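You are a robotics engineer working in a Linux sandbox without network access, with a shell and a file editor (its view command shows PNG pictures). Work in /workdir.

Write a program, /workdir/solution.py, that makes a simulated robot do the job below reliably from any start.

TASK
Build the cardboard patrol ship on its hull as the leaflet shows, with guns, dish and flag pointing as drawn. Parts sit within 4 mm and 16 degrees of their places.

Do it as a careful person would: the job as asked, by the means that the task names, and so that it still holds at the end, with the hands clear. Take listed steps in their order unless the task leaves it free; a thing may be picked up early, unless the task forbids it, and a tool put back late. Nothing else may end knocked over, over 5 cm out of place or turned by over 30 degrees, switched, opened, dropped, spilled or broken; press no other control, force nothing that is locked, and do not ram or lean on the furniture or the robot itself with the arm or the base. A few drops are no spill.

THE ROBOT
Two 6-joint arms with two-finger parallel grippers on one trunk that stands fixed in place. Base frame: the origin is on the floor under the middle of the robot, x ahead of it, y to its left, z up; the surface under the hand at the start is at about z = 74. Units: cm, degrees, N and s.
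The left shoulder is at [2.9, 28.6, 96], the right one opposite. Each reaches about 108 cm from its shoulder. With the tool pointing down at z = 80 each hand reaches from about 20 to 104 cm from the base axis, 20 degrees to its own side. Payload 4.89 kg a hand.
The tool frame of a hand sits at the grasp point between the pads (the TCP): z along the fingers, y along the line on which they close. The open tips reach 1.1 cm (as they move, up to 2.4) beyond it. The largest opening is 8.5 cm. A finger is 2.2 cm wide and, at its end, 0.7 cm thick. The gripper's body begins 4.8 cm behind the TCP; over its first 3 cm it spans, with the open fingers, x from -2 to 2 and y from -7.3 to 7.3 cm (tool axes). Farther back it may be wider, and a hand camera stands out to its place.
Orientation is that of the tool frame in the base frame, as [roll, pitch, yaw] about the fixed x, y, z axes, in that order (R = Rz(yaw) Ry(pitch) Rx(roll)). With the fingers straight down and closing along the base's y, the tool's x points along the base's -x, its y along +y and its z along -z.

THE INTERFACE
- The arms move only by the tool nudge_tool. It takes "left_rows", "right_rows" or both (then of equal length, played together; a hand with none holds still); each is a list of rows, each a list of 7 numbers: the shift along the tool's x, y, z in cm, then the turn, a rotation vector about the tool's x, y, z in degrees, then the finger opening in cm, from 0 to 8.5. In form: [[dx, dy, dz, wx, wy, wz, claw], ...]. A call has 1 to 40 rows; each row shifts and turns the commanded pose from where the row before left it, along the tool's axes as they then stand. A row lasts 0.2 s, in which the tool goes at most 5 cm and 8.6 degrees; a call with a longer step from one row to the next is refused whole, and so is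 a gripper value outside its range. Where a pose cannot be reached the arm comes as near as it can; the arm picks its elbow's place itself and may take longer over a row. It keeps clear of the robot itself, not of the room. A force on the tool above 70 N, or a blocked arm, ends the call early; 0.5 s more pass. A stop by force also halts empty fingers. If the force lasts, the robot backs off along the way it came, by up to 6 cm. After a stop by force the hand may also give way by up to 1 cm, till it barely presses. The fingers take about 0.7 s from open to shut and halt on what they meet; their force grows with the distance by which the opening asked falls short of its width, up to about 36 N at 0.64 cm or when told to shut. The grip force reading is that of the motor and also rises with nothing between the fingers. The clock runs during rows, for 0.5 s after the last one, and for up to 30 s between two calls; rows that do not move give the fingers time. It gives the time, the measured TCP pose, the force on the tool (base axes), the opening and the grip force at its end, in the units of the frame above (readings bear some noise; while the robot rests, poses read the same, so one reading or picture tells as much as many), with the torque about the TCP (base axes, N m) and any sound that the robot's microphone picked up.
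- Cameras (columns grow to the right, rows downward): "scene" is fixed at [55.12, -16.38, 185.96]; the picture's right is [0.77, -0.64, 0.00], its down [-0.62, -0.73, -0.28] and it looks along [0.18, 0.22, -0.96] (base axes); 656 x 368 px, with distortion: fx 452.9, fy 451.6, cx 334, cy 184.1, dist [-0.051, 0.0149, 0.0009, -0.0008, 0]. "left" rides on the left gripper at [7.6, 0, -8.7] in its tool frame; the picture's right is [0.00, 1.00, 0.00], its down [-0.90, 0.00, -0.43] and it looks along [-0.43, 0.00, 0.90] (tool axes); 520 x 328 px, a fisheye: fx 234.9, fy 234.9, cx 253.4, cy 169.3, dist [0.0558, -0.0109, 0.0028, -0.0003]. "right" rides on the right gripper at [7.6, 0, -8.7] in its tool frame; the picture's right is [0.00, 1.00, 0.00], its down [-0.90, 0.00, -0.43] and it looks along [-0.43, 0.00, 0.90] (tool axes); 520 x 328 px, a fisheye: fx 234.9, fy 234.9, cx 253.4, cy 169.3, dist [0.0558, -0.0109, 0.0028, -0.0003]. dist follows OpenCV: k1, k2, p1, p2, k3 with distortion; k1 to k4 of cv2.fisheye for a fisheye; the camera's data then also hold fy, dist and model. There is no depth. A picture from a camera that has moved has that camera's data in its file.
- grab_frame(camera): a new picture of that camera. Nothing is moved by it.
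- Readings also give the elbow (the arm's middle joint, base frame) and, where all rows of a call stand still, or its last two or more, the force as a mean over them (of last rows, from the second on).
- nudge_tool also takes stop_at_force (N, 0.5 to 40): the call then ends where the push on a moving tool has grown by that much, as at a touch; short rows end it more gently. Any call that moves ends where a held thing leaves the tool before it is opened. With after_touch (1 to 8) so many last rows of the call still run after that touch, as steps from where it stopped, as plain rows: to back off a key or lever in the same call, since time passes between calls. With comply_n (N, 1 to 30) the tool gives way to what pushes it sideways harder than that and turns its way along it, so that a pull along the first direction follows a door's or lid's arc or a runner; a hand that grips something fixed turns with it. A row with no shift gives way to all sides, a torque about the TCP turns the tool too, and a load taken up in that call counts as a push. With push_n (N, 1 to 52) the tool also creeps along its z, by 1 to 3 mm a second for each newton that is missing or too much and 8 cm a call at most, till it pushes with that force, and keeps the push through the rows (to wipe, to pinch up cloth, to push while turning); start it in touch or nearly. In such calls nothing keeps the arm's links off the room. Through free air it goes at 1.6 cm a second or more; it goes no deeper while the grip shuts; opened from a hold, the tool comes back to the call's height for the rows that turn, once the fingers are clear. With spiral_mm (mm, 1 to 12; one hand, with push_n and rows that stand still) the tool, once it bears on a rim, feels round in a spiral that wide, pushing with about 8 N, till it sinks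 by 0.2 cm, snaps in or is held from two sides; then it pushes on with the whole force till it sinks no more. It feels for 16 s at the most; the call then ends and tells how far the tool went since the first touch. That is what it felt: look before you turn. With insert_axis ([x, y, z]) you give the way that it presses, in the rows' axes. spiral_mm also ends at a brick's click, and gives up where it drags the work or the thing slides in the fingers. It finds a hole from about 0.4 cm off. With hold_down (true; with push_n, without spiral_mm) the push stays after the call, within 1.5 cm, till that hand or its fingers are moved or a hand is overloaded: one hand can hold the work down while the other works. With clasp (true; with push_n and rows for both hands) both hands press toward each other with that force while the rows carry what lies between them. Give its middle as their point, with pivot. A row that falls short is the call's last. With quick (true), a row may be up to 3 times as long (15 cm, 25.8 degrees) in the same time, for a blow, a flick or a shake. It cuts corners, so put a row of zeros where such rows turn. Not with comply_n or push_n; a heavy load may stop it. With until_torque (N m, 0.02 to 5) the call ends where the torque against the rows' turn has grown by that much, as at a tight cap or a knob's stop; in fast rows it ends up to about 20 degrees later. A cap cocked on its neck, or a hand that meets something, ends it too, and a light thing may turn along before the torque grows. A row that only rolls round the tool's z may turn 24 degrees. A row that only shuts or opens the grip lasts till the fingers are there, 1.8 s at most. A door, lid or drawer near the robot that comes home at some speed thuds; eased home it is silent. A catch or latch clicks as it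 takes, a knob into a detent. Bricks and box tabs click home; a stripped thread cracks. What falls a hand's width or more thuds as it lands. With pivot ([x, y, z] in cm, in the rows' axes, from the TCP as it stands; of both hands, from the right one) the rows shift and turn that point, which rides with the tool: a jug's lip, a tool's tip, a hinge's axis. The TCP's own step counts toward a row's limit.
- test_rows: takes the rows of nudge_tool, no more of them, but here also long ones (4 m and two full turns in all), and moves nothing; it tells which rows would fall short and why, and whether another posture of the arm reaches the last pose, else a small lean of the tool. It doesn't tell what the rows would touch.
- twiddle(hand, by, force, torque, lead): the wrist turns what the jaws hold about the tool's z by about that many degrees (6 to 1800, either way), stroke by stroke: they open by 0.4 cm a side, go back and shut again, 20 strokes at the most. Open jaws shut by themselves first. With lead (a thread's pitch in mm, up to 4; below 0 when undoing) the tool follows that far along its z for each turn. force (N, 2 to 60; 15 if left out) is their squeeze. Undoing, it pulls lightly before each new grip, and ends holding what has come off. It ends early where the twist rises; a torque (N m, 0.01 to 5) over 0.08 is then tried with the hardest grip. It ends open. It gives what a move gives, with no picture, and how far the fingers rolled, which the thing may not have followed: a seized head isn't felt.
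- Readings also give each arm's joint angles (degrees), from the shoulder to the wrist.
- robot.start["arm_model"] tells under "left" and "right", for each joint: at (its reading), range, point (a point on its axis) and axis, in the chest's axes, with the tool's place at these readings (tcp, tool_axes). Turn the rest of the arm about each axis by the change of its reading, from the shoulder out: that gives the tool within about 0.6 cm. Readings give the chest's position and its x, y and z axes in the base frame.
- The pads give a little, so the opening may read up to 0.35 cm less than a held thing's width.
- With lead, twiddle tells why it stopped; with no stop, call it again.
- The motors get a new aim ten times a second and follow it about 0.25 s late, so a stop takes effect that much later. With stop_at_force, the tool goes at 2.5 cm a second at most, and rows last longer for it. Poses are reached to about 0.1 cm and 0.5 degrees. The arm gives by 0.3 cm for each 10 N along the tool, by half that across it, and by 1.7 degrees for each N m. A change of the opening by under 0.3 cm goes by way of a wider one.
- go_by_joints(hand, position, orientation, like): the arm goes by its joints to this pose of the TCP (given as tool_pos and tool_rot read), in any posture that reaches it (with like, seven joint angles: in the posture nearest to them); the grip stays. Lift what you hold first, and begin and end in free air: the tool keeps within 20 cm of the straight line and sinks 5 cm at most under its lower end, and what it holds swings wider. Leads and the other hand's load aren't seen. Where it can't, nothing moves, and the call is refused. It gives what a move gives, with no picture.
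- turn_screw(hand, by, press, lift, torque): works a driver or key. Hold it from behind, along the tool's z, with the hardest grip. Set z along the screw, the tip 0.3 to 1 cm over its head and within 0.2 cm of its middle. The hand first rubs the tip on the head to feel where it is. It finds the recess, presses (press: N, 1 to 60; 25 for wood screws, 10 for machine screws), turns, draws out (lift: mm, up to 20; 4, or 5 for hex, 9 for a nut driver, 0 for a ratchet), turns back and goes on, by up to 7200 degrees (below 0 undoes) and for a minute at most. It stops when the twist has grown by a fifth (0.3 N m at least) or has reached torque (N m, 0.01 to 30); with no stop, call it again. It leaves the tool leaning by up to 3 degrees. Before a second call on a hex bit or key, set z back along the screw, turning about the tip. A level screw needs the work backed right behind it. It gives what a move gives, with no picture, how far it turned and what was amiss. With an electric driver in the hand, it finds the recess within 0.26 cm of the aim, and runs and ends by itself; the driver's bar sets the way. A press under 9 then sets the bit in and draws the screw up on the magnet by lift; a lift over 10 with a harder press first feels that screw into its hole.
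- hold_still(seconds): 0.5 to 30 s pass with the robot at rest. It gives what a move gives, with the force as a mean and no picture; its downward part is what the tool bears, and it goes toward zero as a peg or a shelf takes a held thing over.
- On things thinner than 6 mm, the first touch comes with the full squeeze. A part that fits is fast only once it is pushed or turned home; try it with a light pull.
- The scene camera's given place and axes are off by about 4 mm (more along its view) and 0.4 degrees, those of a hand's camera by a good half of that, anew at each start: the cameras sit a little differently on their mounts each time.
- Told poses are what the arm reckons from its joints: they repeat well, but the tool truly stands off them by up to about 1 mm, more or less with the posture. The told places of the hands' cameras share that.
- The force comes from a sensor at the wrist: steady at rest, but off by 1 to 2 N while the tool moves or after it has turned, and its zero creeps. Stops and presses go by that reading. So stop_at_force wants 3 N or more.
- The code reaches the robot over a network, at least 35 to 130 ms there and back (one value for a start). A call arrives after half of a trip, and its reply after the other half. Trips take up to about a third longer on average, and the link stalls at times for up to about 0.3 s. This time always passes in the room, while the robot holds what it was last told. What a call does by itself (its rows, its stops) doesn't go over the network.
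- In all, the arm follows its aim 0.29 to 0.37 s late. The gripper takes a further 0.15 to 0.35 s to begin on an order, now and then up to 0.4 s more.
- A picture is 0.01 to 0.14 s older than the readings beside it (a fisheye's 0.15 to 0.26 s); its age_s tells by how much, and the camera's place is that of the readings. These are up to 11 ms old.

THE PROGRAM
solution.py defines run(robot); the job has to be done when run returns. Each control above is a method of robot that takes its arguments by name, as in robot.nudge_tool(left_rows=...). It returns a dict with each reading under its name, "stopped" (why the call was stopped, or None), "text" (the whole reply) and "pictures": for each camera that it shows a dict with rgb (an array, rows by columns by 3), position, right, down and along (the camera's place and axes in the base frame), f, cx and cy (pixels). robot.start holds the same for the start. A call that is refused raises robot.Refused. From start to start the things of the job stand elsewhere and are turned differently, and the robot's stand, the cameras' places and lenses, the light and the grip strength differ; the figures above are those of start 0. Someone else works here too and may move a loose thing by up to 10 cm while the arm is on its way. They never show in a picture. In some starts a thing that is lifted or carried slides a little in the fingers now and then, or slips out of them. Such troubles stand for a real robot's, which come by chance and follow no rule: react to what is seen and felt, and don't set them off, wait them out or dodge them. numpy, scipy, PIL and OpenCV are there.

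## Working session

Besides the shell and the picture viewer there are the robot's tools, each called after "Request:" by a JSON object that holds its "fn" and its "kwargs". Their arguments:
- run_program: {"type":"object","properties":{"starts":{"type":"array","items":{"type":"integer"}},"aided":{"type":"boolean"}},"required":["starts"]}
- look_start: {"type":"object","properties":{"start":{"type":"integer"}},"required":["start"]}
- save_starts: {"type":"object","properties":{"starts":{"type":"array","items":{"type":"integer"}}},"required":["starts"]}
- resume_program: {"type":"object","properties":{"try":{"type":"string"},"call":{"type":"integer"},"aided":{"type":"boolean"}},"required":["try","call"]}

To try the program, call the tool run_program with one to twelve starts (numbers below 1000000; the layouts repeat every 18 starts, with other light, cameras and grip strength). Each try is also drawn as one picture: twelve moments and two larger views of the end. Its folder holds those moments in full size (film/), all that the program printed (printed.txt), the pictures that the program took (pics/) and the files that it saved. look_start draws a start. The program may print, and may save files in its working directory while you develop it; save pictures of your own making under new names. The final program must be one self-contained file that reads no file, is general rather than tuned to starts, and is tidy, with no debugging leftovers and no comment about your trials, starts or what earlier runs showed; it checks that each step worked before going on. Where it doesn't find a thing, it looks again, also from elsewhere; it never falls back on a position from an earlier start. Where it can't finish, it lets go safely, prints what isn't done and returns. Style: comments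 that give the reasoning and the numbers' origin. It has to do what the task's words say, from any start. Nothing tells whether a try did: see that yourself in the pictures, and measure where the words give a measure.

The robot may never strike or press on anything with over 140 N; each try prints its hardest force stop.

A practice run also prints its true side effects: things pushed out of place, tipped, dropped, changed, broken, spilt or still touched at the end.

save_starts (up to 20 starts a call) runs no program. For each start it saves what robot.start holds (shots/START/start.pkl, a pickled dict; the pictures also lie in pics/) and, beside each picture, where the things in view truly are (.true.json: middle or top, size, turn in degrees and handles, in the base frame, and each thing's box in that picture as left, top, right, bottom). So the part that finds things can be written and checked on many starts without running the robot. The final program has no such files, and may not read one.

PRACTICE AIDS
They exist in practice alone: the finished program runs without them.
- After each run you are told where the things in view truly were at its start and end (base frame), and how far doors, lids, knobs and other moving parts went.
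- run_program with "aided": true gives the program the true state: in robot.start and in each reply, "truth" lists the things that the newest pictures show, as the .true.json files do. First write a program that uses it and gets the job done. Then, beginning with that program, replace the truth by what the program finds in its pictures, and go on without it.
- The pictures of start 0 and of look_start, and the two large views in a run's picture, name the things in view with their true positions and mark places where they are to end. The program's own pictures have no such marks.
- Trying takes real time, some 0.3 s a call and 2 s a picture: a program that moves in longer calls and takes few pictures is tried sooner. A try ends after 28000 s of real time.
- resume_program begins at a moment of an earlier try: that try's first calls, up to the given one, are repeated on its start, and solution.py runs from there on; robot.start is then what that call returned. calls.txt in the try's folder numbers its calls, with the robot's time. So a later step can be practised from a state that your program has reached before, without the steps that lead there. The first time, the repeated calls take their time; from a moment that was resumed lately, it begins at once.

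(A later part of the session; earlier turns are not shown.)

```bash
cd /workdir && sed -n 560,1060p solution.py
```

```text
    def sees(self, points, others):
        """Which points lie in the picture, hidden neither by the fingers nor by others."""
        eye = self.eye
        rays, depth = unit(points - eye), np.linalg.norm(points - eye, axis=1)
        seen = self.inside(self.project(points))
        for other in [*self.covers, *others]:
            seen &= other.cast(eye, rays)[0] > depth - 0.15
        return seen

    def sample(self, pixels):
        grid = np.asarray(pixels, np.float32)
        grid = grid if grid.ndim == 3 else grid[None]
        out = cv2.remap(self.rgb, grid, None, cv2.INTER_CUBIC, borderMode=cv2.BORDER_REPLICATE)
        return out.reshape(np.shape(pixels)[:-1] + (3,))


# ---------------------------------------------------------------------------
# Fitting shapes to the edges in pictures
# ---------------------------------------------------------------------------

# How far a fit may move a thing: x, y, z in cm, then the turns about them in degrees.
ON_TABLE = (1.0, 1.0, 0.1, 0.3, 0.3, 15.0)
ANYHOW = (1.0, 1.0, 1.0, 15.0, 15.0, 15.0)

# log(r / g) and log(b / g) of the paints, in a picture balanced on the mat.
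MAT_TINT = np.array([-0.24, 0.15])
TINTS = {"white": (-0.01, -0.01), "grey": (-0.06, 0.04), "green": (-1.25, -0.28),
         "yellow": (0.2, -1.25), "card": (0.16, -0.3), "deck": (0.15, -0.3),
         "blue": (-0.19, 0.06), "red": (0.95, -0.1)}


class Edges:
    """The visible edge points of a thing in a view."""

    def __init__(self, thing, view, others, most=300):
        self.view = view
        eye = apply(inverse(thing.T), view.eye)
        pixel = np.linalg.norm(eye - thing.shape.middle) / view.focal[0]
        points, along = thing.shape.outline(eye, max(1.5 * pixel, 8 * thing.shape.radius / most))
        seen = view.sees(apply(thing.T, points), [o for o in others if o is not thing])
        self.points, self.along = points[seen], along[seen]
        self.share = seen.mean() if len(seen) else 0.0

    def measure(self, T, width):
        """Look across each edge, about width pixels far, for the likeliest colour step.

        Gives the points, how each edge moves in the picture with its point (px/cm),
        the step's offset in pixels, and a weight from 0 to 1.
        """
        points = apply(T, self.points)
        pixels, *moved = self.view.project(points + 1e-3 * np.eye(4, 3, -1)[:, None])
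        motion = np.stack(moved - pixels, 2) / 1e-3
        tangent = unit(np.einsum("nij,nj->ni", motion, self.along @ T[:3, :3].T))
        normal = tangent[:, ::-1] * [-1, 1]
        reach = math.ceil(4.5 * width)
        line = pixels[:, None] + 0.5 * np.arange(-reach - 1, reach + 2)[:, None] * normal[:, None]
        a, b = (self.view.sample(line + side * tangent[:, None]) for side in (-0.8, 0.8))
        colour = (a + b) / 2
        step = ((colour[:, 2:] - colour[:, :-2]) ** 2).sum(2)
        askew = ((a - b)[:, 1:-1] ** 2).sum(2) / 1.6 ** 2
        offsets = 0.5 * np.arange(-reach, reach + 1)
        # Grain and soft shadows make steps of up to about 5 grey levels a pixel.
        weight = step / (step + 3 * askew + 25) * np.exp(-0.5 * (offsets / width) ** 2)
        peak = (step[:, 1:-1] >= step[:, 2:]) & (step[:, 1:-1] > step[:, :-2])
        weight = weight[:, 1:-1] * peak
        row, best = np.arange(len(points)), weight.argmax(1)
        before, at, after = (np.sqrt(step[row, best + k]) for k in range(3))
        fine = np.clip(0.25 * (before - after) / (before - 2 * at + after - 1e-6), -0.5, 0.5)
        return (points, np.einsum("ni,nij->nj", normal, motion),
                offsets[best + 1] + fine, weight[row, best])


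def fit(sightings, others=(), leeway=ON_TABLE, widths=(3, 2, 1.2, 0.9), axes=np.eye(3),
        calibrate=()):
    """Move things so that their edges meet the pictures' (Gauss-Newton).

    sightings pairs each thing with its views; leeway holds along axes. The camera
    mounts of the hands in calibrate are corrected in the same fit.
    """
    spread = np.r_[leeway[:3], np.radians(leeway[3:])]
    mount_spread = np.r_[[0.15] * 3, np.radians([0.3] * 3)]     # from the robot's description
    stiffness = np.r_[np.tile(spread, len(sightings)), np.tile(mount_spread, len(calibrate))] ** -2
    moved = np.concatenate([np.zeros(6 * len(sightings))] + [h.mount_error for h in calibrate])
    for width in widths:
        edges = [[Edges(thing, view, others) for view in views] for thing, views in sightings]
        for _ in range(2):
            matrix, pull = np.diag(stiffness), -stiffness * moved
            for k, (thing, _) in enumerate(sightings):
                for e in edges[k]:
                    if not len(e.points):
                        continue
                    points, motion, offset, weight = e.measure(thing.T, width)
                    columns = [motion @ axes, np.cross(points - thing.middle, motion) @ axes]
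                    index = np.arange(6) + 6 * k
                    if e.view.hand in calibrate:
                        camera = e.view.camera
                        columns += [-motion @ camera[:3, :3],
                                    -np.cross(points - camera[:3, 3], motion) @ camera[:3, :3]]
                        slot = len(sightings) + calibrate.index(e.view.hand)
                        index = np.r_[index, np.arange(6) + 6 * slot]
                    rows = np.hstack(columns)
                    matrix[np.ix_(index, index)] += rows.T @ (rows * weight[:, None])
                    pull[index] += rows.T @ (weight * offset)
            change = np.linalg.solve(matrix, pull)
            moved += change
            for (thing, _), step in zip(sightings, change.reshape(-1, 6)):
                about = pose(thing.middle)
                about[:3, :3] = axes
                thing.T = about @ twist(step) @ inverse(about) @ thing.T
            for hand, error in zip(calibrate, moved.reshape(-1, 6)[len(sightings):]):
                hand.mount_error = error.copy()


def edge_weights(thing, views, others):
    edges = [Edges(thing, view, others) for view in views]
    return np.concatenate([[]] + [e.measure(thing.T, 0.9)[3] for e in edges if len(e.points)])


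def support(thing, views, others=()):
    """How much of the thing's outline the pictures show where it should be, 0 to 1. Some
    edges are always too faint: a thing that is there gets over 0.5, a bare place under 0.3."""
    weights = edge_weights(thing, views, others)
    return weights.sum() / (len(weights) + 3)


def refit(thing, views, others, leeway=ON_TABLE, spread=0.3):
    """Fit from nine guesses, since a single fit can catch on an edge beside the right one."""
    others = [other for other in others if other is not thing]
    tries = [thing.at(shifted(thing.T, [x, y, 0]))
             for x, y in itertools.product((0, -spread, spread), repeat=2)]
    for attempt in tries:
        fit([(attempt, views)], others, leeway, (3, 1.6, 1))
    thing.T = max(tries, key=lambda attempt: support(attempt, views, others)).T


def tint(colours):
    logs = np.log(np.maximum(colours, 0) + 6)
    return logs[..., [0, 2]] - logs[..., 1:2]


def paints_seen(thing, views, others=()):
    """The median tint that the pictures show for each paint of the thing."""
    paints, tints = [np.zeros(0, str)], [np.zeros((0, 2))]
    others = [other for other in others if other is not thing]
    for view in views:
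        eye, corners = view.eye, view.project(thing.corners)
        pixels = np.stack(np.meshgrid(*np.linspace(corners.min(0), corners.max(0), 24).T), -1)
        pixels = pixels.reshape(-1, 2)
        rays = view.rays(pixels)
        dist, face = thing.cast(eye, rays)
        hit = np.flatnonzero(face >= 0)
        # Within a pixel of its border, a paint is blurred with what lies beside it.
        for aside in ((1, 0), (-1, 0), (0, 1), (0, -1)):
            beside = thing.cast(eye, view.rays(pixels[hit] + aside))[1]
            hit = hit[(beside >= 0) & (thing.shape.paint[beside] == thing.shape.paint[face[hit]])]
        hit = hit[view.sees(eye + rays[hit] * dist[hit, None], others)]
        if len(hit):
            paints.append(thing.shape.paint[face[hit]])
            tints.append(tint(view.sample(pixels[hit])) - view.hand.cast)
    paints, tints = np.concatenate(paints), np.vstack(tints)
    return {p: np.median(tints[paints == p], 0) for p in TINTS if (paints == p).sum() > 5}


def best_views(point, views, others, count):
    """The nearest views that have a free sight of the point."""
    around = np.asarray(point) + [[0, 0, 0], [1, 1, 0], [1, -1, 0], [-1, 1, 0], [-1, -1, 0]]
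    chosen = []
    for view in sorted(views, key=lambda v: np.linalg.norm(v.told[:3, 3] - point)):
        if len(chosen) < count and view.sees(around, others).sum() >= 3:
            chosen.append(view)
    return chosen


def likeness(thing, views, others=()):
    """The support, less what the colours speak against it."""
    penalty = 0.0
    for paint, seen in paints_seen(thing, views, others).items():
        # Shade and blur shift a tint by up to 0.2, and bleach a strong one by 40 %.
        allowed = 0.2 + 0.4 * np.linalg.norm(TINTS[paint])
        penalty = max(penalty, np.linalg.norm(seen - TINTS[paint]) - allowed)
    return support(thing, views, others) - penalty


def evidence(thing, views, others=()):
    """For choosing among poses of one part: the more edges one explains, the better."""
    return (likeness(thing, views, others) - 0.35) * len(edge_weights(thing, views, others))


def plane_grid(x0, x1, y0, y1, z, cell):
    x, y = np.meshgrid(np.arange(x0, x1, cell), np.arange(y0, y1, cell), indexing="ij")
    return np.stack([x, y, np.full_like(x, z)], -1)


def square(point, half):
    return point[0] - half, point[0] + half, point[1] - half, point[1] + half


def find_mat(views, table):
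    """The pose of the blue 35 x 70 cm cutting mat, or None."""
    cell = 0.5
    grid = plane_grid(10, 140, -80, 80, table, cell)
    votes, count = np.zeros((2,) + grid.shape[:2], np.float32)
    for view in views:
        seen = view.sees(grid.reshape(-1, 3), []).reshape(grid.shape[:2])
        colour = np.log(np.maximum(view.sample(view.project(grid)), 0) + 5)
        # Every camera has its own cast, so blue is judged against the warmest fifth of
        # the picture, the wood: log(b / r) is 0.7 higher on the mat, log(b / g) 0.36.
        cool = colour[..., 2:] - colour[..., :2]
        cool -= np.percentile(cool[seen], 20, axis=0)
        votes += seen & (cool[..., 0] > 0.5) & (cool[..., 1] > 0.24)
        count += seen
    blue = (2 * votes - count) / (count + 0.5)
    # Blue within and none in a 2.5 cm rim scores up to 2; a table of one colour scores 0.
    best, found = 0.7, None
    around = plane_grid(-44, 44.1, -44, 44.1, 0, cell)
    for yaw in np.arange(-20, 20.1, 1.0):
        local = np.abs(apply(pose(yaw=-yaw), around))
        out = np.maximum(local[..., 0] - 17.5, local[..., 1] - 35)
        within, rim = out < 0, (out > 0) & (out < 2.5)
        score = cv2.filter2D(blue, -1, (within / within.sum() - rim / rim.sum()).astype(np.float32),
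                             borderType=cv2.BORDER_CONSTANT)
        if score.max() > best:
            best, found = score.max(), pose(grid.reshape(-1, 3)[score.argmax()], yaw)
    return found


def gradient_products(image):
    """The products of a picture's slopes to the right (u) and downward (v): uu, vv and uv."""
    u, v = (cv2.Sobel(image, cv2.CV_32F, *order, scale=0.125) for order in ((1, 0), (0, 1)))
    return [np.einsum("ijk,ijk->ij", a, b) for a, b in ((u, u), (v, v), (u, v))]


def zoomed(image, scale, shift, size):
    """The image scaled and shifted; shift and size are in rows and columns."""
    return cv2.warpAffine(image, np.array([[scale, 0, shift[1]], [0, scale, shift[0]]]), size[::-1])


class EdgeVolume:
    """Where in space the pictures agree that a level edge runs, and in which direction.

    Each picture is laid on level planes one over the other. A real edge falls on the
    same cells in all pictures only in the plane of its own height, so the mat's lines,
    the grain of the wood and shadows drop out. Directions are kept as (cos, sin) of
    twice their angle, so that mere texture averages to nothing.
    """

    def __init__(self, views, area, table, cell):
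        self.area, self.table, self.cell, self.layers = area, table, cell, {}
        self.size = plane_grid(*area, 0, cell).shape[:2]
        self.maps = [self.flatten(view) for view in views]
        # Edges on which all agree in the table's own plane are taken out of each picture.
        flat = cv2.merge(self.layer(0))
        for _, corner, image in self.maps:
            shift = (np.array(area[::2]) - corner) / cell
            common = zoomed(flat, 1, shift, image.shape[:2])
            strength = cv2.dilate(np.linalg.norm(common, axis=2), np.ones((3, 3)))
            agreed = strength * np.maximum((unit(common) * unit(image[..., :2])).sum(2), 0)
            image[..., :2] *= np.clip((0.55 - agreed) / 0.2, 0, 1)[..., None]
        self.layers = {}

    def flatten(self, view):
        """A picture's edges as laid on the table; near ones are sharper and weigh more."""
        eye = view.eye
        height = eye[2] - self.table
        coarse = 4 * self.cell
        half = coarse * round(1.15 * height / coarse)
        grid = plane_grid(-half, half - 0.01, -half, half - 0.01, -height, coarse) + eye
        count = 4 * len(grid)
        pixels = cv2.resize(view.project(grid).astype(np.float32), (count, count))
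        seen = view.sees(grid.reshape(-1, 3), []).reshape(grid.shape[:2]).astype(np.float32)
        seen = cv2.erode(seen, np.ones((3, 3)), borderValue=0)
        seen *= (25 / np.linalg.norm(grid - eye, axis=2)) ** 2.5
        weight = cv2.resize(seen, (count, count))
        yy, xx, xy = gradient_products(view.sample(pixels))
        scale = weight / (cv2.dilate(xx + yy, np.ones((3, 3))) + 20)
        corner = grid[0, 0, :2] - 1.5 * self.cell
        return eye, corner, cv2.merge([(xx - yy) * scale, 2 * xy * scale, weight])

    def layer(self, level):
        if level not in self.layers:
            total = np.zeros(self.size + (3,), np.float32)
            for eye, corner, image in self.maps:
                scale = 1 - level * self.cell / (eye[2] - self.table)
                shift = (eye[:2] + (corner - eye[:2]) * scale - self.area[::2]) / self.cell
                total += zoomed(image, scale, shift, self.size)
            self.layers[level] = [total[..., k] / (total[..., 2] + 0.15) for k in (0, 1)]
        return self.layers[level]

    def search(self, name, rest, count, known):
        """The likeliest poses of a shape that lies as rest does, away from known things."""
        shape = SHAPES[name]
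        period = PERIOD[name] if tilt_of(rest) < 1 else 360
        rest = shifted(rest, -apply(rest, shape.middle) * [1, 1, 0])
        points, along = shape.outline(apply(inverse(rest), [0, 0, 300]), shape.radius / 16)
        points, along = apply(rest, points), along @ rest[:3, :3].T
        level = np.abs(along[:, 2]) < 0.6
        points, angle = points[level], 2 * np.arctan2(along[level, 1], along[level, 0])
        # Edges that run across the others count more, or any long line would score well.
        weight = 1 / (np.maximum(np.cos(angle[:, None] - angle), 0).mean(1) + 0.05)
        weight /= weight.sum()
        order = np.random.default_rng(0).choice(len(points), len(points), False, weight)
        points, angle, weight = points[order], angle[order], weight[order]
        layers = [self.layer(level) for level in np.rint(points[:, 2] / self.cell).astype(int)]
        radius = np.linalg.norm(points[:, :2], axis=1).max()
        pad = int(radius / self.cell) + 2
        rows, columns = self.size[0] - 2 * pad, self.size[1] - 2 * pad
        blank = np.zeros((rows, columns), np.float32)
        for thing in known:
            corners = (thing.corners[:, :2] - self.area[::2]) / self.cell - pad
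            cv2.fillConvexPoly(blank, cv2.convexHull(corners[:, ::-1].astype(np.int32)), -1.0)
        turns = math.ceil(math.radians(period) * radius / (1.3 * self.cell))
        found = []
        for yaw in np.arange(turns) * period / turns:
            cells = np.rint(apply(pose(yaw=yaw), points)[:, :2] / self.cell).astype(int) + pad
            turned = angle + math.radians(2 * yaw)
            terms = [(layer[k][i:i + rows, j:j + columns], -float(w * wave(a)))
                     for layer, (i, j), a, w in zip(layers, cells, turned, weight)
                     for k, wave in enumerate((math.cos, math.sin))]
            # 25 of the points are tried everywhere, the others at the best places only.
            score = blank.copy()
            for window, factor in terms[:50]:
                cv2.scaleAdd(window, factor, score, score)
            i, j = np.nonzero(score > np.quantile(score[::3, ::3], 0.99))
            score = score[i, j] + sum(w[i, j] * f for w, f in terms[50:])
            best = np.argsort(-score)[:40 * count]
            found.append(np.c_[score[best], i[best], j[best], np.full(len(best), yaw)])
        found, things = np.vstack(found), []
        while len(things) < count and len(found):
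            score, i, j, yaw = found[found[:, 0].argmax()]
            x, y = (np.array([i, j]) + pad) * self.cell + self.area[::2]
            things.append(Thing(name, shape, pose([x, y, self.table], yaw) @ rest))
            away = np.hypot(found[:, 1] - i, found[:, 2] - j) * self.cell > 0.5 + radius / 4
            found = found[away | (np.abs(wrap(found[:, 3] - yaw, period)) > 50)]
        return things


class EdgeCloud:
    """Points on the edges of things that are not known yet, with the edges' directions.

    It serves to find a part that may lie anyhow, as after a fall onto the ship. Along the
    ray of an edge pixel, the edge is where the other pictures show it too.
    """

    def __init__(self, views, area, bench, reach):
        """Only points within reach (cm) of the table or of a known thing are kept."""
        self.views, self.area, self.reach = views, area, reach
        self.table, self.ship, self.known = bench.table, bench.ship, bench.things()
        self.maps = [self.new_edges(view) for view in views]
        traced = [(np.zeros((0, 3)), np.zeros((0, 3)))]
        for view, edges in zip(views, self.maps):
            clear = np.argwhere((edges[0] ** 2).sum(2) > 0.6)
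            for k in range(0, len(clear), 1000):        # in batches, to keep the arrays small
                traced.append(self.trace(view, edges, *clear[k:k + 1000].T))
        points, along = map(np.vstack, zip(*traced))
        off = np.min([points[:, 2] - self.table] + [t.distance(points) for t in self.known], 0)
        keep = (off > 0.3) & (off < reach)
        keep &= np.min([leaflet.distance(points) for leaflet in bench.leaflets()], 0) > 0.3
        points, along = points[keep], along[keep]
        # One point is kept of each 0.2 cm cell that has two or more.
        cells = np.rint(points / 0.2)
        _, first, count = np.unique(cells, axis=0, return_index=True, return_counts=True)
        self.points, self.along = points[first[count > 1]], along[first[count > 1]]

    def new_edges(self, view):
        """For each pixel on an edge that is no known thing's: the normal of the plane through
        eye and edge (longer where the edge is clear), the colours on both sides, and the
        distance to what is known to lie behind."""
        uu, vv, uv = gradient_products(view.rgb)
        clear = (uu + vv) / (cv2.dilate(uu + vv, np.ones((3, 3))) + 12)
        i, j = np.nonzero(clear > 0.25)
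        angle = 0.5 * np.arctan2(2 * uv, uu - vv)
        sides = np.dstack(np.indices(angle.shape)[::-1]) + np.multiply.outer(
            [-1.6, 1.6], np.dstack([np.cos(angle), np.sin(angle)]))
        rays = view.rays(sides[:, i, j].reshape(-1, 2))
        depth = (self.table - view.eye[2]) / np.minimum(rays[:, 2], -0.01)
        face = np.full(len(rays), -1)
        for thing in self.known:
            hit, hit_face = thing.cast(view.eye, rays)
            depth, face = np.minimum(depth, hit), np.where(hit < depth, hit_face, face)
        rays, depth, face = rays.reshape(2, -1, 3), depth.reshape(2, -1), face.reshape(2, -1)
        new = (face[0] == face[1]) & view.sees(view.eye + 30 * rays[0], [])
        normals, behind = np.zeros_like(view.rgb), np.zeros_like(clear)
        normals[i, j] = unit(rays[1] - rays[0]) * np.sqrt(clear[i, j] * new)[:, None]
        behind[i, j] = depth.mean(0)
        colours = [np.dstack([tint(rgb) - view.hand.cast, 0.3 * np.log(np.abs(rgb).mean(2) + 20)])
                   for rgb in map(view.sample, sides)]
        return normals, np.array(colours), behind

    def trace(self, view, edges, i, j):
        """Places and directions for the edge pixels in rows i and columns j of a view."""
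        normals, colours, behind = edges[0][i, j], edges[1][:, i, j], edges[2][i, j]
        rays, eye = view.rays(np.c_[j, i]), view.eye
        # Steps of 0.6 % are about a pixel in another view; they go on to a third of the depth.
        depth = behind[:, None] * np.exp(-0.006 * np.arange(-2, 185))
        points = eye + depth[..., None] * rays[:, None]
        within = ((points[..., :2] > self.area[::2]) & (points[..., :2] < self.area[1::2])).all(2)
        # Away from the ship, nothing lies high up.
        by_ship = np.abs(apply(inverse(self.ship.T), points)[..., 1]) < 8
        within &= (by_ship | (points[..., 2] < self.table + self.reach)) & (rays[:, 2:] < -0.5)
        across, (rows, steps) = unit(np.cross(normals, rays)), np.nonzero(within)
        total, aa, ab, bb = sums = np.zeros((4,) + within.shape)
        for other, (other_normals, other_colours, _) in zip(self.views, self.maps):
            if other is view:
                continue
            pixels = np.rint(other.project(points[within])).astype(int)
            u, v = pixels.T * other.inside(pixels)
            met = np.flatnonzero(other_normals[v, u, 0])
            row, u, v = rows[met], u[met], v[met]
            normal, colour = other_normals[v, u], other_colours[:, v, u]
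            # One side of an edge is the thing itself, and looks alike from everywhere.
            flipped = (normal * normals[row]).sum(1, keepdims=True) < 0
            unlike = ((np.where(flipped, colour[::-1], colour) - colours[:, row]) ** 2).sum(2)
            normal /= np.sqrt(1 + (unlike.min(0)[:, None] / 0.15 ** 2) ** 2)
            a, b = ((normal * way[row]).sum(1) for way in (across, rays))
            sums[:, row, steps[met]] += [(normal ** 2).sum(1), a * a, a * b, b * b]
        # One direction lies in all planes of a real edge; planes that miss it count against it.
        score = total - 8 * ((aa + bb) / 2 - np.hypot((aa - bb) / 2, ab))
        score[:, :5] *= 1.5         # in doubt, it is a mark on the known surface
        best = np.arange(len(rays)), score.argmax(1)
        angle = 0.5 * np.arctan2(-2 * ab[best], bb[best] - aa[best])[:, None]
        keep = (best[1] >= 5) & (score[best] > 0.7 + 0.12 * len(self.views))
        return points[best][keep], (np.cos(angle) * across + np.sin(angle) * rays)[keep]

    def search(self, name, count):
        """Turned every way in steps of 15 degrees, the shape's edges vote for its place."""
        shape, found, chance = SHAPES[name], [], np.random.default_rng(0)
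        cell = 0.25 + 0.14 * shape.radius
        for k, z in enumerate(np.linspace(1, -1, 180)):
            # A spiral by the golden angle spreads the directions evenly over the sphere.
            up = np.array([math.sqrt(1 - z * z) * f(2.4 * k) for f in (math.cos, math.sin)] + [z])
            points, along = shape.outline(shape.middle + 25 * up, shape.radius / 7)
            tipped = tipping(up) @ pose(-shape.middle)
            for yaw in range(0, 360, 15):
                T = pose(yaw=yaw) @ tipped
                mine, theirs = np.nonzero(np.abs(along @ T[:3, :3].T @ self.along.T) > 0.94)
                if len(mine):
                    places = self.points[theirs] - apply(T, points)[mine]
                    cells = np.floor(places / cell + chance.random(3)).astype(int)
                    # Cells are numbered, and each point of the shape has one vote for each.
                    cells = cells @ [1024 ** 2, 1024, 1]
                    ballots = np.unique(cells * 1024 + mine) // 1024
                    chosen, votes = np.unique(ballots, return_counts=True)
                    place = places[cells == chosen[votes.argmax()]].mean(0)
                    found.append((votes.max() / (len(points) + 10), shifted(T, place)))
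        things = []
        for _, T in sorted(found, key=lambda pair: -pair[0])[:10 * count]:
            offsets = (apart(T, thing.T) for thing in things)
            if len(things) < count and all(cm > 2 * cell or turn > 25 for cm, turn in offsets):
                things.append(Thing(name, shape, T))
        return things


# ---------------------------------------------------------------------------
# The arms
# ---------------------------------------------------------------------------

FINGERS_DOWN = np.diag([-1.0, 1.0, -1.0, 1.0])
WIDE = 8.5
NEAREST = 36.0      # the least x at which a hand can turn round well clear of the trunk
SQUEEZE = 0.9       # asked this much under a part's width, the grip is at its full force


def tool_pose(xyz, yaw=0.0, lean=(0.0, 0.0)):
    """Fingers down, turned by yaw, then leant by a level rotation vector (degrees)."""
    return twist([*xyz, *np.radians(lean), 0.0]) @ pose(yaw=yaw) @ FINGERS_DOWN


def yaw_and_lean(T):
    """The inverse of tool_pose."""
    axis = np.cross([0, 0, -1], T[:3, 2])
    lean = unit(axis)[:2] * math.degrees(math.atan2(np.linalg.norm(axis), -T[2, 2]))
    return yaw_of(inverse(twist([0, 0, 0, *np.radians(lean), 0])) @ T @ FINGERS_DOWN), lean


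class Hand:
    """One arm's readings, the error of its camera's mount, and its reach."""

    def __init__(self, name, start):
        self.name, self.side = name, 1 if name == "left" else -1
        self.mount_error, self.cast = np.zeros(6), np.zeros(2)
        self.read(start)
        self.aim, self.asked = self.tool, min(self.opening, WIDE)
        self.tare = self.force  # what the force reads just before a touch
        self.load = None        # the part in the fingers, posed in the tool frame
        self.mount = inverse(self.tool) @ camera_pose(start["pictures"][name])
        model = start["arm_model"][name]
        point = np.array(model["point"], float) + start["chest position"]
        tcp = np.array(model["tcp"], float) + start["chest position"]
        hinge, along = np.array(model["axis"][1]), np.array(model["tool_axes"][2])
        self.base = point[0]
        self.length = (tcp - point[5]) @ along
        wrist = tcp - along * self.length
        self.offset = (wrist - self.base) @ hinge
        self.links = [np.linalg.norm(np.cross(b - a, hinge)) for a, b in
                      ((point[1], point[3]), (point[3], point[4]), (point[4], wrist))]

    def read(self, reply):
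        roll, pitch, yaw = reply[self.name + "_tool_rot"]
        self.tool = pose(reply[self.name + "_tool_pos"], yaw, pitch, roll)
        self.opening = reply[self.name + "_gripper_width"]
```

View /workdir/runs/025_start78/film.png

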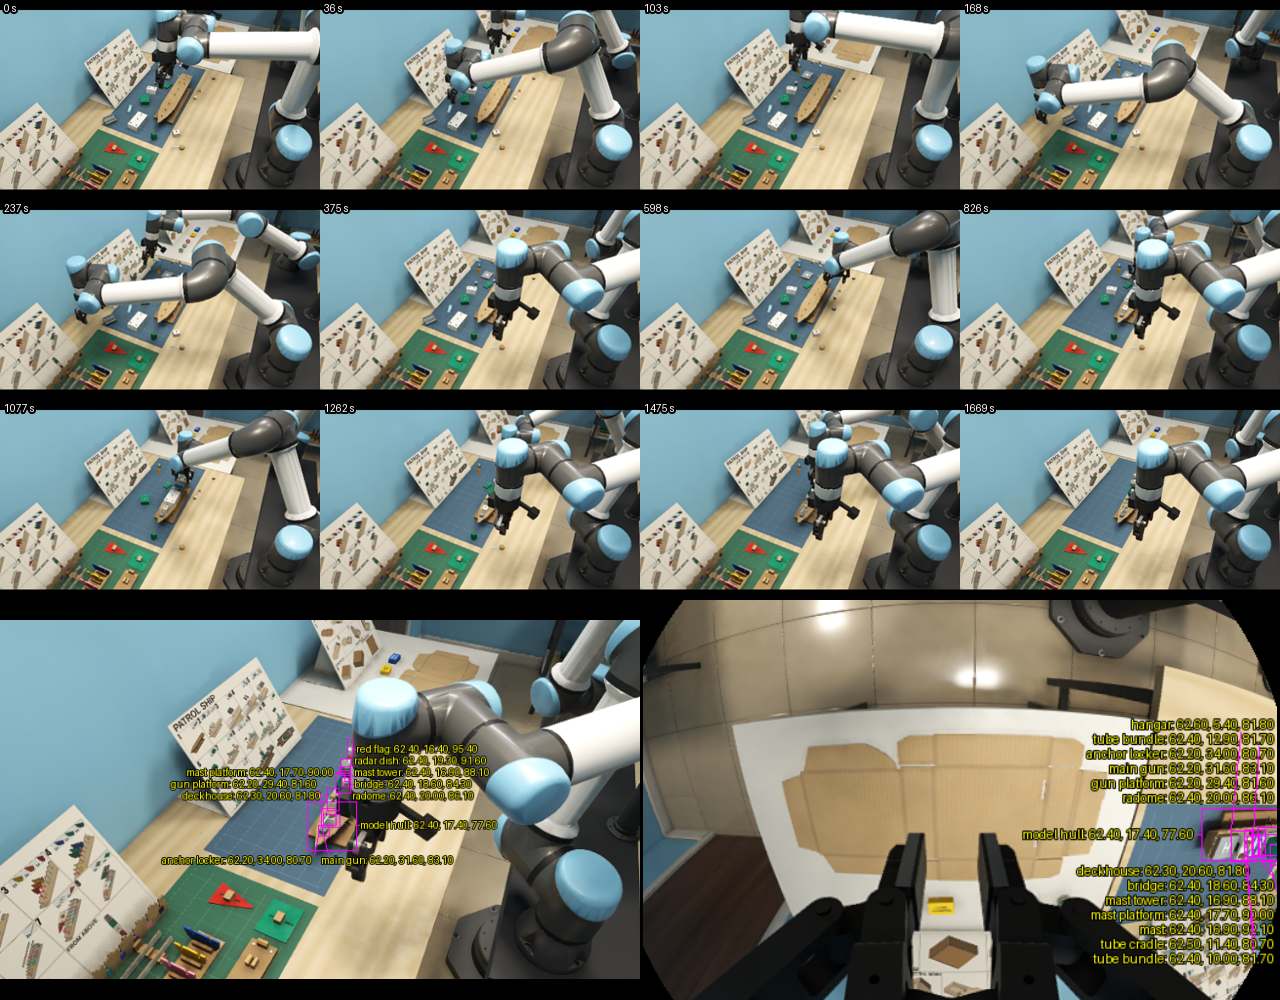

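```bash
cd /workdir && sed -n 1060,1560p solution.py
```

```text
        self.opening = reply[self.name + "_gripper_width"]
        self.force = np.array(reply.get(self.name + "_mean force",
                                        reply[self.name + "_contact_force"]), float)
        self.moment = 100 * np.array(reply[self.name + "_moment"], float)      # N cm

    @property
    def is_empty(self):
        """Empty fingers come within 0.05 cm of what they are asked; a barrel is 0.28 cm thick."""
        return self.opening < self.asked + 0.15

    def posture(self, T):
        """The heading of the arm's plane, the elbow's bend (0: stretched or too far), the
        last joint's angle, and the two joints at the forearm's end."""
        wrist = T[:3, 3] - T[:3, 2] * self.length - self.base
        aside = max(-1.0, min(1.0, self.offset / math.hypot(*wrist[:2])))
        heading = math.atan2(wrist[1], wrist[0]) - math.asin(aside)
        hinge = np.array([-math.sin(heading), math.cos(heading), 0])
        upper, fore, short = self.links
        link = unit(np.cross(T[:3, 2], hinge))
        joint = wrist - link * short
        end = joint - hinge * self.offset
        bend = (end @ end - upper ** 2 - fore ** 2) / (2 * upper * fore)
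        bend = math.acos(max(-1.0, min(1.0, bend)))
        roll = math.atan2(-link @ T[:3, 1], -link @ T[:3, 0])
        return *map(math.degrees, (heading, bend, roll)), self.base + [joint, end]

    def reaches(self, T, least_bend=14.0):
        """Well within the ranges of the elbow (2 to 164) and of the last joint (175)."""
        _, bend, roll, _ = self.posture(T)
        return least_bend < bend < 152 and abs(roll) < 165

    def drawn_in(self, T):
        """The pose, drawn toward the arm's foot if it lies beyond the stretched arm."""
        while self.posture(T)[1] < 12:
            T = shifted(T, 0.5 * unit((self.base - T[:3, 3]) * [1, 1, 0]))
        return T

    def leant_in(self, T):
        """The pose or, beyond easy reach, a nearer one that leans outward by up to 15 degrees."""
        out = unit((T[:3, 3] - self.base) * [1, 1, 0])
        for back in itertools.count():
            lean = np.cross(out, [0, 0, 1])[:2] * min(15, 2 * back)
            P = tool_pose(T[:3, 3] - out * back, yaw_and_lean(T)[0], lean)
            if self.posture(P)[1] > 25:
                return P

    def path(self, start, goal, step):
        """Poses along a straight line, turning the way round that the last joint allows."""
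        ends = []
        for T in (start, goal):
            yaw, lean = yaw_and_lean(T)
            heading, _, roll, _ = self.posture(T)
            ends.append(np.r_[T[:3, 3], heading + roll + wrap(yaw - heading - roll), lean])
        change = ends[1] - ends[0]
        turn = abs(change[3]) + np.linalg.norm(change[4:])
        # A row may turn by 8.6 degrees at most.
        count = max(1, math.ceil(np.linalg.norm(change[:3]) / step), math.ceil(turn / 8.4))
        states = ends[0] + np.outer(np.arange(1, count + 1) / count, change)
        return [tool_pose(s[:3], s[3], s[4:]) for s in states]

    def rows(self, poses):
        rows, last = [], self.aim
        for T in poses:
            step = untwist(inverse(last) @ T)
            rows.append([float(v) for v in (*step[:3], *np.degrees(step[3:]), self.asked)])
            last = T
        return rows


# ---------------------------------------------------------------------------
# What stands on the table, and ways through it
# ---------------------------------------------------------------------------

# For keeping clear: the hull narrows to 0.72 of its beam, and rests on two cross walls.
HULL_BULK = Shape([
    ([(x, y * share, z) for x, y in DECK_OUTLINE for side in (-1, 1)
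      for share, z in ((side, DECK), (side, 5.6), (0.72 * side, 2.8))], "deck", False),
    *[box(x - 0.4, x + 0.4, -3.2, 3.2, 1.3, 3.2, "card") for x in (-11.5, 11.5)],
    *SHAPES["hull"].solids[2:]])

# In the mat's frame: the A3 leaflet stands on the far edge and leans back by 30 degrees
# to the wall. The leaflets of the next places begin some 14 cm beside the mat.
EASEL = Shape([(ring(16.5, 33, 21.5, 0) + ring(29.5, 33, 21.5, 26), "white", False)])
NEXT_PLACE = 71.0
WALL = 33.0


class Bench:
    """What is known of the table."""

    def __init__(self):
        self.table = 74.0       # as the task gives it
        self.mat = self.ship = None
        self.leaflet_aside = 0.0
        self.loose = []
        self.mounted = {}       # by their number in the leaflet, posed in the hull's frame
        self.failed = []        # takes that came to nothing in the present step
        self.stray = False      # whether a lost part may be lying on the ship

    def on_ship(self):
        return [part.at(self.ship.T @ part.T) for part in self.mounted.values()]

    def rebuild_ship(self):
        """The hull and all that sits on it are followed in the pictures as one shape."""
        self.ship.shape = Shape(SHAPES["hull"].solids + [
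            (apply(part.T, points), paint, rounded)
            for part in self.mounted.values() for points, paint, rounded in part.shape.solids])

    def named(self, name):
        return [part for part in self.loose if part.name == name]

    def things(self):
        return [self.ship, *self.loose]

    def leaflets(self):
        return [Thing("leaflet", EASEL, self.mat @ pose([0, y, 0]))
                for y in (-NEXT_PLACE, self.leaflet_aside, NEXT_PLACE) if self.mat is not None]

    def obstacles(self, but=None):
        found = self.leaflets()
        if self.ship:
            # While a part is astray, the 5 cm over the ship count as taken.
            found += [thing.at(shifted(thing.T, [0, 0, z]))
                      for z in ((0, 2.5, 5) if self.stray else (0,))
                      for thing in (Thing("hull", HULL_BULK, self.ship.T), *self.on_ship())]
        return found + [part for part in self.loose if part is not but]

    def clearance(self, hand, T, opening, obstacles, enough, load=None):
        """How far the hand at T, its load and the forearm's end keep off everything."""
        body = Thing("hand", hand_bulk(round(opening, 1)), T)
        joints, radius = hand.posture(T)[3], 6.0        # the joints' housings are 12 cm thick
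        forearm = joints[:, 2].min() - radius
        upper = body.corners[body.shape.corners[:, 2] < -1]
        enough = min(enough, forearm - self.table, upper[:, 2].min() - self.table)
        if self.mat is not None:
            far = apply(inverse(self.mat), np.vstack([upper, joints + [radius, 0, 0]]))[:, 0].max()
            enough = min(enough, WALL - far)
        if forearm < self.table + 24:
            enough = min([enough] + [o.distance(joints).min() - radius for o in obstacles
                                     if o.top + enough > forearm])
        enough = body.gap(obstacles, enough)
        return load.at(T @ load.T).gap(obstacles, enough) if load else enough

    def raised(self, hand, T, openings, margin):
        """T, or the first pose above it where the hand has that much room."""
        obstacles = self.obstacles()
        for _ in range(20):
            if all(self.clearance(hand, T, opening, obstacles, margin, hand.load) >= margin
                   for opening in openings):
                break
            T = hand.drawn_in(shifted(T, [0, 0, 1.5]))
        return T

    def oddness(self, part):
        """By how many cm the part would float or be sunk in something, beyond a fit's errors."""
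        others = [Thing("hull", SHAPES["hull"], self.ship.T), *self.on_ship(), *self.loose]
        rim = part.rim
        over = rim[:, 2].min() - self.table
        near = [o for o in others if o.distance([part.middle])[0] < part.shape.radius + 1]
        sunk = -min([over] + [other.distance(rim).min() for other in near])
        return max(0.0, sunk - 0.25, part.gap(near, over) - 0.3)

    def route(self, hand, goal):
        """Up, across and down, no higher than is needed to clear everything by 1.5 cm."""
        start, obstacles = hand.aim, self.obstacles()
        hanging = hand_bulk(round(hand.opening, 1)).corners
        hanging = np.vstack([hanging, hand.load.corners]) if hand.load else hanging
        hang = max(-(hanging @ T[2, :3]).min() for T in (start, goal))
        # The tallest loose part is 6.2 cm, and any of them may have been moved.
        lowest = max(start[2, 3], goal[2, 3], self.table + 7.5 + hang)
        for height in lowest + np.arange(0, 36, 2.0):
            a, b = (hand.drawn_in(shifted(T, [0, 0, height - T[2, 3]])) for T in (start, goal))
            if all(self.clearance(hand, T, opening, obstacles, 1.5, hand.load) >= 1.5
                   for opening in {round(hand.opening, 1), round(max(hand.opening, hand.asked), 1)}
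                   for T in [a, *hand.path(a, b, 2.5)]):
                break
        # The tool rests for a row at each corner, or it would cut it.
        legs = [(start, a, 3.0), (a, b, 4.8), (b, goal, 3.0)]
        return [T for p, q, step in legs if max(apart(p, q)) > 0.01
                for T in hand.path(p, q, step) + [q]] or [goal]


# ---------------------------------------------------------------------------
# Choosing a grip
# ---------------------------------------------------------------------------

# Costs only rank the choices. One unit is about as bad as a lean of 25 degrees, pads that are
# 1.2 cm off the middle, or 0.25 cm less room beside the fingers.
# T is the tool's pose in the part's frame as the fingers begin to shut, held the same once
# they have turned the part into line. After a rough grip, that is only a guess.
Grip = namedtuple("Grip", "cost T held width rough")
# The hand comes from standoff (a shift from the grip's place), with that opening.
Take = namedtuple("Take", "cost hand grip opening standoff")
Plan = namedtuple("Plan", "cost take goal opening")

UP = np.array([0, 0, 1.0])


def upward(T):
    """Which way is up, in the frame of a part that lies at T."""
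    return tuple(UP if tilt_of(T) < 3 else T[2, :3].round(2))


def pad_places(pinch, ups, floors, most_lean):
    """Yields (cost, tool pose) for ways to lay the pads on a pair of faces, with the tips
    above two planes: what the part lies on now, and where it goes."""
    axis, width, face = pinch
    middle = face.mean(0)
    # Heights are good to 0.1 cm: the tips keep 0.2 cm up, and more beside a tall part.
    lowest = floors + np.clip(0.16 * ((face @ ups.T).max(0) - floors), 0.2, 0.5)
    lowest += np.abs(ups @ axis) * (width / 2 + 1.2)
    for lean in range(-most_lean, most_lean + 1, 10):
        z = apply(twist([0, 0, 0, *axis * math.radians(lean)]), -ups[0])
        x = np.cross(axis, z)
        leans = np.degrees(np.arccos(np.clip(-ups @ z, -1, 1)))
        if leans.max() > most_lean + 3:
            continue
        u, v = (face - middle) @ x, (face - middle) @ z
        for aside, back in itertools.product(0.37 * np.arange(-6, 7), (0, 0.5, 1.2, 3, 6)):
            room = ups @ (middle + aside * x) - PAD * np.abs(ups @ x) - lowest
            depth = min((room / (-ups @ z)).min(), v.max() + 0.3) - back
            covered = (np.abs(u - aside) < PAD) & (v < depth) & (v > depth - 3.7)
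            area = 0.2 ** 2 * covered.sum()
            if area >= 0.5:
                T = pose(middle + aside * x + (depth - tip_reach(width)) * z)
                T[:3, :3] = np.c_[x, axis, z]
                off = math.hypot(u[covered].mean(), v[covered].mean())
                off += 0.3 * abs(aside) + min(back, 1.2)
                yield 1 / min(area, 2.5) + 0.8 * off + ((leans / 25) ** 2).sum() + 0.03 * width, T


@functools.cache
def grips(name, up, up_after, rim=0.0, most_lean=60):
    """The ways to pinch a part, best first. Where it goes, a rim that high may stand round it.

    A hand that leans one way to take a part and the other way to set it down turns it over
    by up to 100 degrees; the camera would meet the table beyond that.
    """
    shape, centre, found = SHAPES[name], centre_of(name), []
    part = Thing(name, shape, np.eye(4))
    for pinch in PINCHES[name]:
        # The fingers shut level. A part that lies canted between them rights itself.
        cant = pinch.axis @ up
        if abs(cant) > 0.62 or abs(pinch.axis @ up_after) > 0.2:
            continue
        ups = unit([up - cant * pinch.axis, up_after])
        turn = unit(np.cross(ups[0], up)) * math.asin(abs(cant))
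        canted = twist([*centre, *turn]) @ pose(-centre)
        floors = np.array([centre @ ups[0] + ((shape.corners - centre) @ up).min(),
                           (shape.corners @ ups[1]).min() + rim])
        width = pinch.width + abs(cant) * np.ptp(pinch.face @ ups[0])
        body = hand_bulk(round(pinch.width + 0.5, 1))
        upper = body.corners[body.corners[:, 2] < -1]
        for cost, T in pad_places(pinch, ups, floors, most_lean):
            if Thing("hand", body, T).gap([part], 0.2) > 0.17:
                found += [Grip(cost + 4 * abs(cant), canted @ P, P, width, abs(cant) > 0.15)
                          for P in (T, T @ pose(yaw=180))
                          if ((apply(P, upper) @ ups.T).min(0) - floors).min() > 0.4]
    if not found and rim == 0:
        # Leaning pads overhang the smallest parts, which then have to sink the last 0.4 cm.
        return grips(name, up, up_after, -0.5, most_lean)
    return sorted(found, key=lambda grip: grip.cost)


def rough_grips(part):
    """Grips across the part whichever way, for where no pair of its faces can be reached.
    The light part turns into line as the fingers shut, or hangs by its edges or its barrel."""
    centre, rim = apply(part.T, centre_of(part.name)), part.rim
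    found = []
    for yaw, pitch, roll, aside, back in np.random.default_rng(0).uniform(-1, 1, (20000, 5)):
        pitch, roll, aside = 65 * pitch, 25 * roll ** 3, (part.shape.radius + 0.5) * aside
        T = tool_pose(centre, 180 * yaw) @ pose(pitch=pitch, roll=roll) @ pose([aside, 0, 0])
        x, y, z = apply(inverse(T), rim).T
        room = centre[2] - rim[:, 2].min() - 0.2 - np.abs(T[2, :2]) @ [PAD, np.abs(y).max() + 1.2]
        depth = min(room / -T[2, 2], z.max()) - 1.5 * back ** 2
        outside = np.maximum(np.abs(x) - PAD, z - depth)
        held, beside = outside < -0.15, outside < 0.3
        if held.sum() < 4:
            continue
        # A part that widens toward the pads' rim is squeezed out; by one point, it dangles.
        width, length = np.ptp(y[beside]), math.hypot(np.ptp(x[held]), np.ptp(z[held]))
        if 0.25 < width < min(np.ptp(y[held]) + 0.1, WIDE - 0.8) and length > 0.8:
            cost = (math.hypot(pitch, roll) / 40) ** 2 + 0.5 * (abs(aside) + width - depth)
            cost += 3 * (width < 1)
            between = [0, y[beside].min() + width / 2, depth - tip_reach(0.7 * width)]
            P = inverse(part.T) @ T @ pose(between)
            found.append(Grip(cost, P, P, width, True))
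    return found


def access(bench, hand, T, width, obstacles, spares, standoff=6 * UP):
    """(cost, opening) for coming to T with open fingers or leaving it, or None.

    The fingers open by one of spares over the width. They keep 0.15 cm off everything, a
    little more than the arm's error, and up to 0.6 cm where there is room.
    """
    shifts = [share * standoff for share in (0, 0.25, 0.6, 1)] + [standoff + 3 * UP]
    # More than 32 cm over on the other side, an arm would crowd the other one.
    if T[1, 3] * hand.side < -32 or not all(hand.reaches(shifted(T, by)) for by in (0, standoff)):
        return None
    best = None
    for rank, spare in enumerate(spares):
        opening = min(width + spare, WIDE)
        gap = wanted = min(0.6, spares[0] / 2 - 0.1)
        for by in shifts:
            if gap > 0.15:
                gap = bench.clearance(hand, shifted(T, by), opening, obstacles, gap)
        cost = 4 * (wanted - gap) + 0.1 * rank
        if gap > 0.15 and (best is None or cost < best[0]):
            best = cost, opening
        if gap == wanted or gap < -0.4:
            break
    return best


def takes(bench, hands, part, choice):
    """Yields each grip's least cost and how a hand can take it (or None), best ones first."""
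    obstacles, options = bench.obstacles(but=part) + [part], []
    for hand, grip in itertools.product(hands, choice):
        failures = sum(apart(old.grip.T, grip.T)[1] < 15
                       for old in bench.failed if old.hand is hand)
        crossing = max(0, -part.T[1, 3] * hand.side)
        options.append((grip.cost + 0.5 * failures + crossing / 40, hand, grip))
    for cost, hand, grip in sorted(options, key=lambda option: option[0]):
        T, standoff = part.T @ grip.T, 6 * UP
        way = access(bench, hand, T, grip.width, obstacles, (1.6, 1.0, 0.7))
        if not way and tilt_of(T) < 155:
            # A leaning hand can also reach in under the hull, along its fingers.
            standoff = -6 * T[:3, 2]
            way = access(bench, hand, T, grip.width, obstacles, (1.6, 1.0, 0.7), standoff)
        yield cost, way and Take(cost + way[0], hand, grip, way[1], standoff)


def best_takes(bench, hands, part, choice, count):
    found = itertools.islice((take for _, take in takes(bench, hands, part, choice) if take), count)
    return sorted(found, key=lambda take: take.cost)


def plan_leaving(bench, part, take, goal):
    """The plan to leave the taken part at goal, or None if the fingers have no room there."""
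    hand, T = take.hand, goal @ take.grip.held
    leave = functools.partial(access, bench, hand, T, take.grip.width,
                              bench.obstacles(but=part) + [part.at(goal)])
    way = leave([1.0, 0.6]) or leave([3.2])     # wide, to pass what sticks out over a finger
    if way:
        rolls = [hand.posture(P)[2] for P in (hand.aim, part.T @ take.grip.T, T)]
        effort = np.abs(np.diff(rolls)).sum() / 900 + max(0, -goal[1, 3] * hand.side) / 40
        return Plan(take.cost + way[0] + effort, take, goal, way[1])


def plan_mounting(bench, hands, part, seat):
    """The best way to bring the part straight to its seat, or None."""
    if tilt_of(part.T) > 3:
        return None
    best, rim = None, 0.5 if part.name == "tube bundle" else 0.0
    for bound, take in takes(bench, hands, part, grips(part.name, tuple(UP), tuple(UP), rim, 20)):
        # Rather than with a very poor grip, the part is first laid where it can be taken well.
        if bound > (best.cost - 0.15 if best else 4.5 + 0.5 * len(bench.failed)):
            break
        for turn in range(0, 360, PERIOD[part.name]) if take else ():
            plan = plan_leaving(bench, part, take, seat @ pose(yaw=turn))
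            if plan and (best is None or plan.cost < best.cost):
                best = plan
    return best


def free_spots(bench, hands, part):
    """Open places on or just before the mat that both hands reach with ease, near ones first."""
    spots = apply(bench.mat, plane_grid(-26, 11, -30, 31, 0, 2.0).reshape(-1, 3))
    room = np.min([obstacle.distance(spots + [0, 0, z]) for z in (0.5, 3)
                   for obstacle in bench.obstacles(but=part)], 0) - part.shape.radius
    far = np.max([np.linalg.norm((spots - hand.base)[:, :2], axis=1) for hand in hands], 0)
    # An upright hand reaches 92 cm from the arm's foot, and needs 5 cm round the part.
    cost = np.linalg.norm(spots - part.middle, axis=1) + 8 * np.maximum(5 - room, 0)
    cost += 3 * np.maximum(far - 86, 0) + 3 * np.maximum(np.abs(spots[:, 1]) - 22, 0)
    chosen = []
    for k in np.argsort(cost):
        if room[k] > 1 and len(chosen) < 8 and all(math.dist(spots[k], s) > 7 for s in chosen):
            chosen.append(spots[k])
    return chosen


def plan_setting_down(bench, part, take, spots, rest, is_good=lambda goal: True):
    """A way to leave the taken part on the table, lying as rest does, where is_good says so."""
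    for spot in spots:
        goals = [pose(spot, yaw) @ rest for yaw in range(0, 360, 30)]
        plans = filter(None, (plan_leaving(bench, part, take, goal) for goal in goals))
        for plan in sorted(plans, key=lambda plan: plan.cost)[:5]:
            if is_good(plan.goal):
                return plan


@functools.cache
def rests_away(name, moves):
    """The steady rests that are just so many moves from the upright one."""
    if moves == 0:
        return rests(name, 8)[:1]
    nearer = [upward(rest) for fewer in range(moves) for rest in rests_away(name, fewer)]
    return [rest for rest in rests(name, 8) if upward(rest) not in nearer and any(
        grips(name, upward(rest), upward(then)) for then in rests_away(name, moves - 1))]


def plan_relay(bench, hands, part, seat):
    """A way to set the part down so that it can be taken better, or None."""
    def leads_on(goal):
        was, part.T = part.T, goal
        onward = plan_mounting(bench, hands, part, seat) if moves == 0 else any(
            best_takes(bench, hands, part, grips(part.name, upward(rest), upward(then))[:12], 1)
            for then in rests_away(part.name, moves - 1))
        part.T = was
        return bool(onward)

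    spots, centre = free_spots(bench, hands, part), centre_of(part.name)
    for moves in range(4):
        for rest in sorted(rests_away(part.name, moves), key=lambda R: apply(R, centre)[2]):
            choice = grips(part.name, upward(part.T), upward(rest))
            for take in best_takes(bench, hands, part, choice, 6):
                plan = plan_setting_down(bench, part, take, spots, rest, leads_on)
                if plan:
                    return plan
    return plan_removal(bench, hands, part, spots)


def plan_removal(bench, hands, part, spots):
    """A way to bring the part to one of the spots much as it lies, or None."""
    rest = nearest_rest(part)
    for choice in (grips(part.name, upward(part.T), upward(rest)), rough_grips(part)):
        for take in best_takes(bench, hands, part, choice, 12):
            plan = plan_setting_down(bench, part, take, spots, rest)
            if plan:
                return plan


def plan_making_room(bench, hands, part):
    """A neighbour that hems the part in and a plan to take that away, else the part and None."""
    neighbours = [other for other in bench.loose if other is not part and part.gap([other], 8) < 8]
    for other in sorted(neighbours, key=lambda other: part.gap([other], 8)):
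        spots = [spot for spot in free_spots(bench, hands, other) if part.distance([spot])[0] > 14]
        plan = plan_removal(bench, hands, other, spots)
        if plan:
            return other, plan
    return part, None


# ---------------------------------------------------------------------------
# Moving and looking
# ---------------------------------------------------------------------------


class Trouble(Exception):
    """Something is not as it should be."""


class OutOfReach(Trouble):
    """As a part is seen to lie, there is no way to take it."""


class Rig:
    """Moves the hands and takes their pictures."""

    def __init__(self, robot):
        self.robot, self.bench = robot, Bench()
        self.hands = [Hand(name, robot.start) for name in ("left", "right")]
        self.last_seen = {}     # where a part of each name went missing

    def play(self, paths, **options):
        """Lead each hand through its poses. Tells why the robot stopped early, if it did."""
        count = max(map(len, paths.values()))
        origins = {hand: hand.tool[:3, 3] for hand in self.hands}
        for first in range(0, count, 40):
            batch = {hand: (path + path[-1:] * count)[first:min(first + 40, count)]
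                     for hand, path in paths.items()}
            rows = {hand.name + "_rows": hand.rows(path) for hand, path in batch.items()}
            try:
                reply = self.robot.nudge_tool(**rows, **options)
            except self.robot.Refused as refusal:
                raise Trouble(f"a move was refused: {refusal}") from refusal
            for hand in self.hands:
                hand.read(reply)
            for hand, path in batch.items():
                # Rows go on from the last aim, but from the tool itself after a stop.
                hand.aim = hand.tool if reply["stopped"] else path[-1]
            for hand in self.hands:
                if hand.load and hand.is_empty:
                    # The arm stops late, so the part lies some 10 cm back along its way.
                    back = (origins[hand] - hand.tool[:3, 3]) * [1, 1, 0]
                    back = unit(back) * min(10, np.linalg.norm(back))
                    self.last_seen[hand.load.name] = hand.tool[:3, 3] + back
                    hand.load, self.bench.stray = None, True
                    raise Trouble("it has slipped out of the fingers")
            if reply["stopped"]:
                return reply["stopped"]
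        return None

    def follow(self, paths, **options):
        """A move through free air, with two rows of rest so that a picture can follow."""
        stopped = self.play({hand: path + path[-1:] * 2 for hand, path in paths.items()}, **options)
        for hand in paths:
            # Tools end 0.05 cm and 0.3 degrees off at random, so the record of the aim takes
            # over only a share of a small miss. A large one means that the record was wrong.
            miss = untwist(inverse(hand.aim) @ hand.tool)
```

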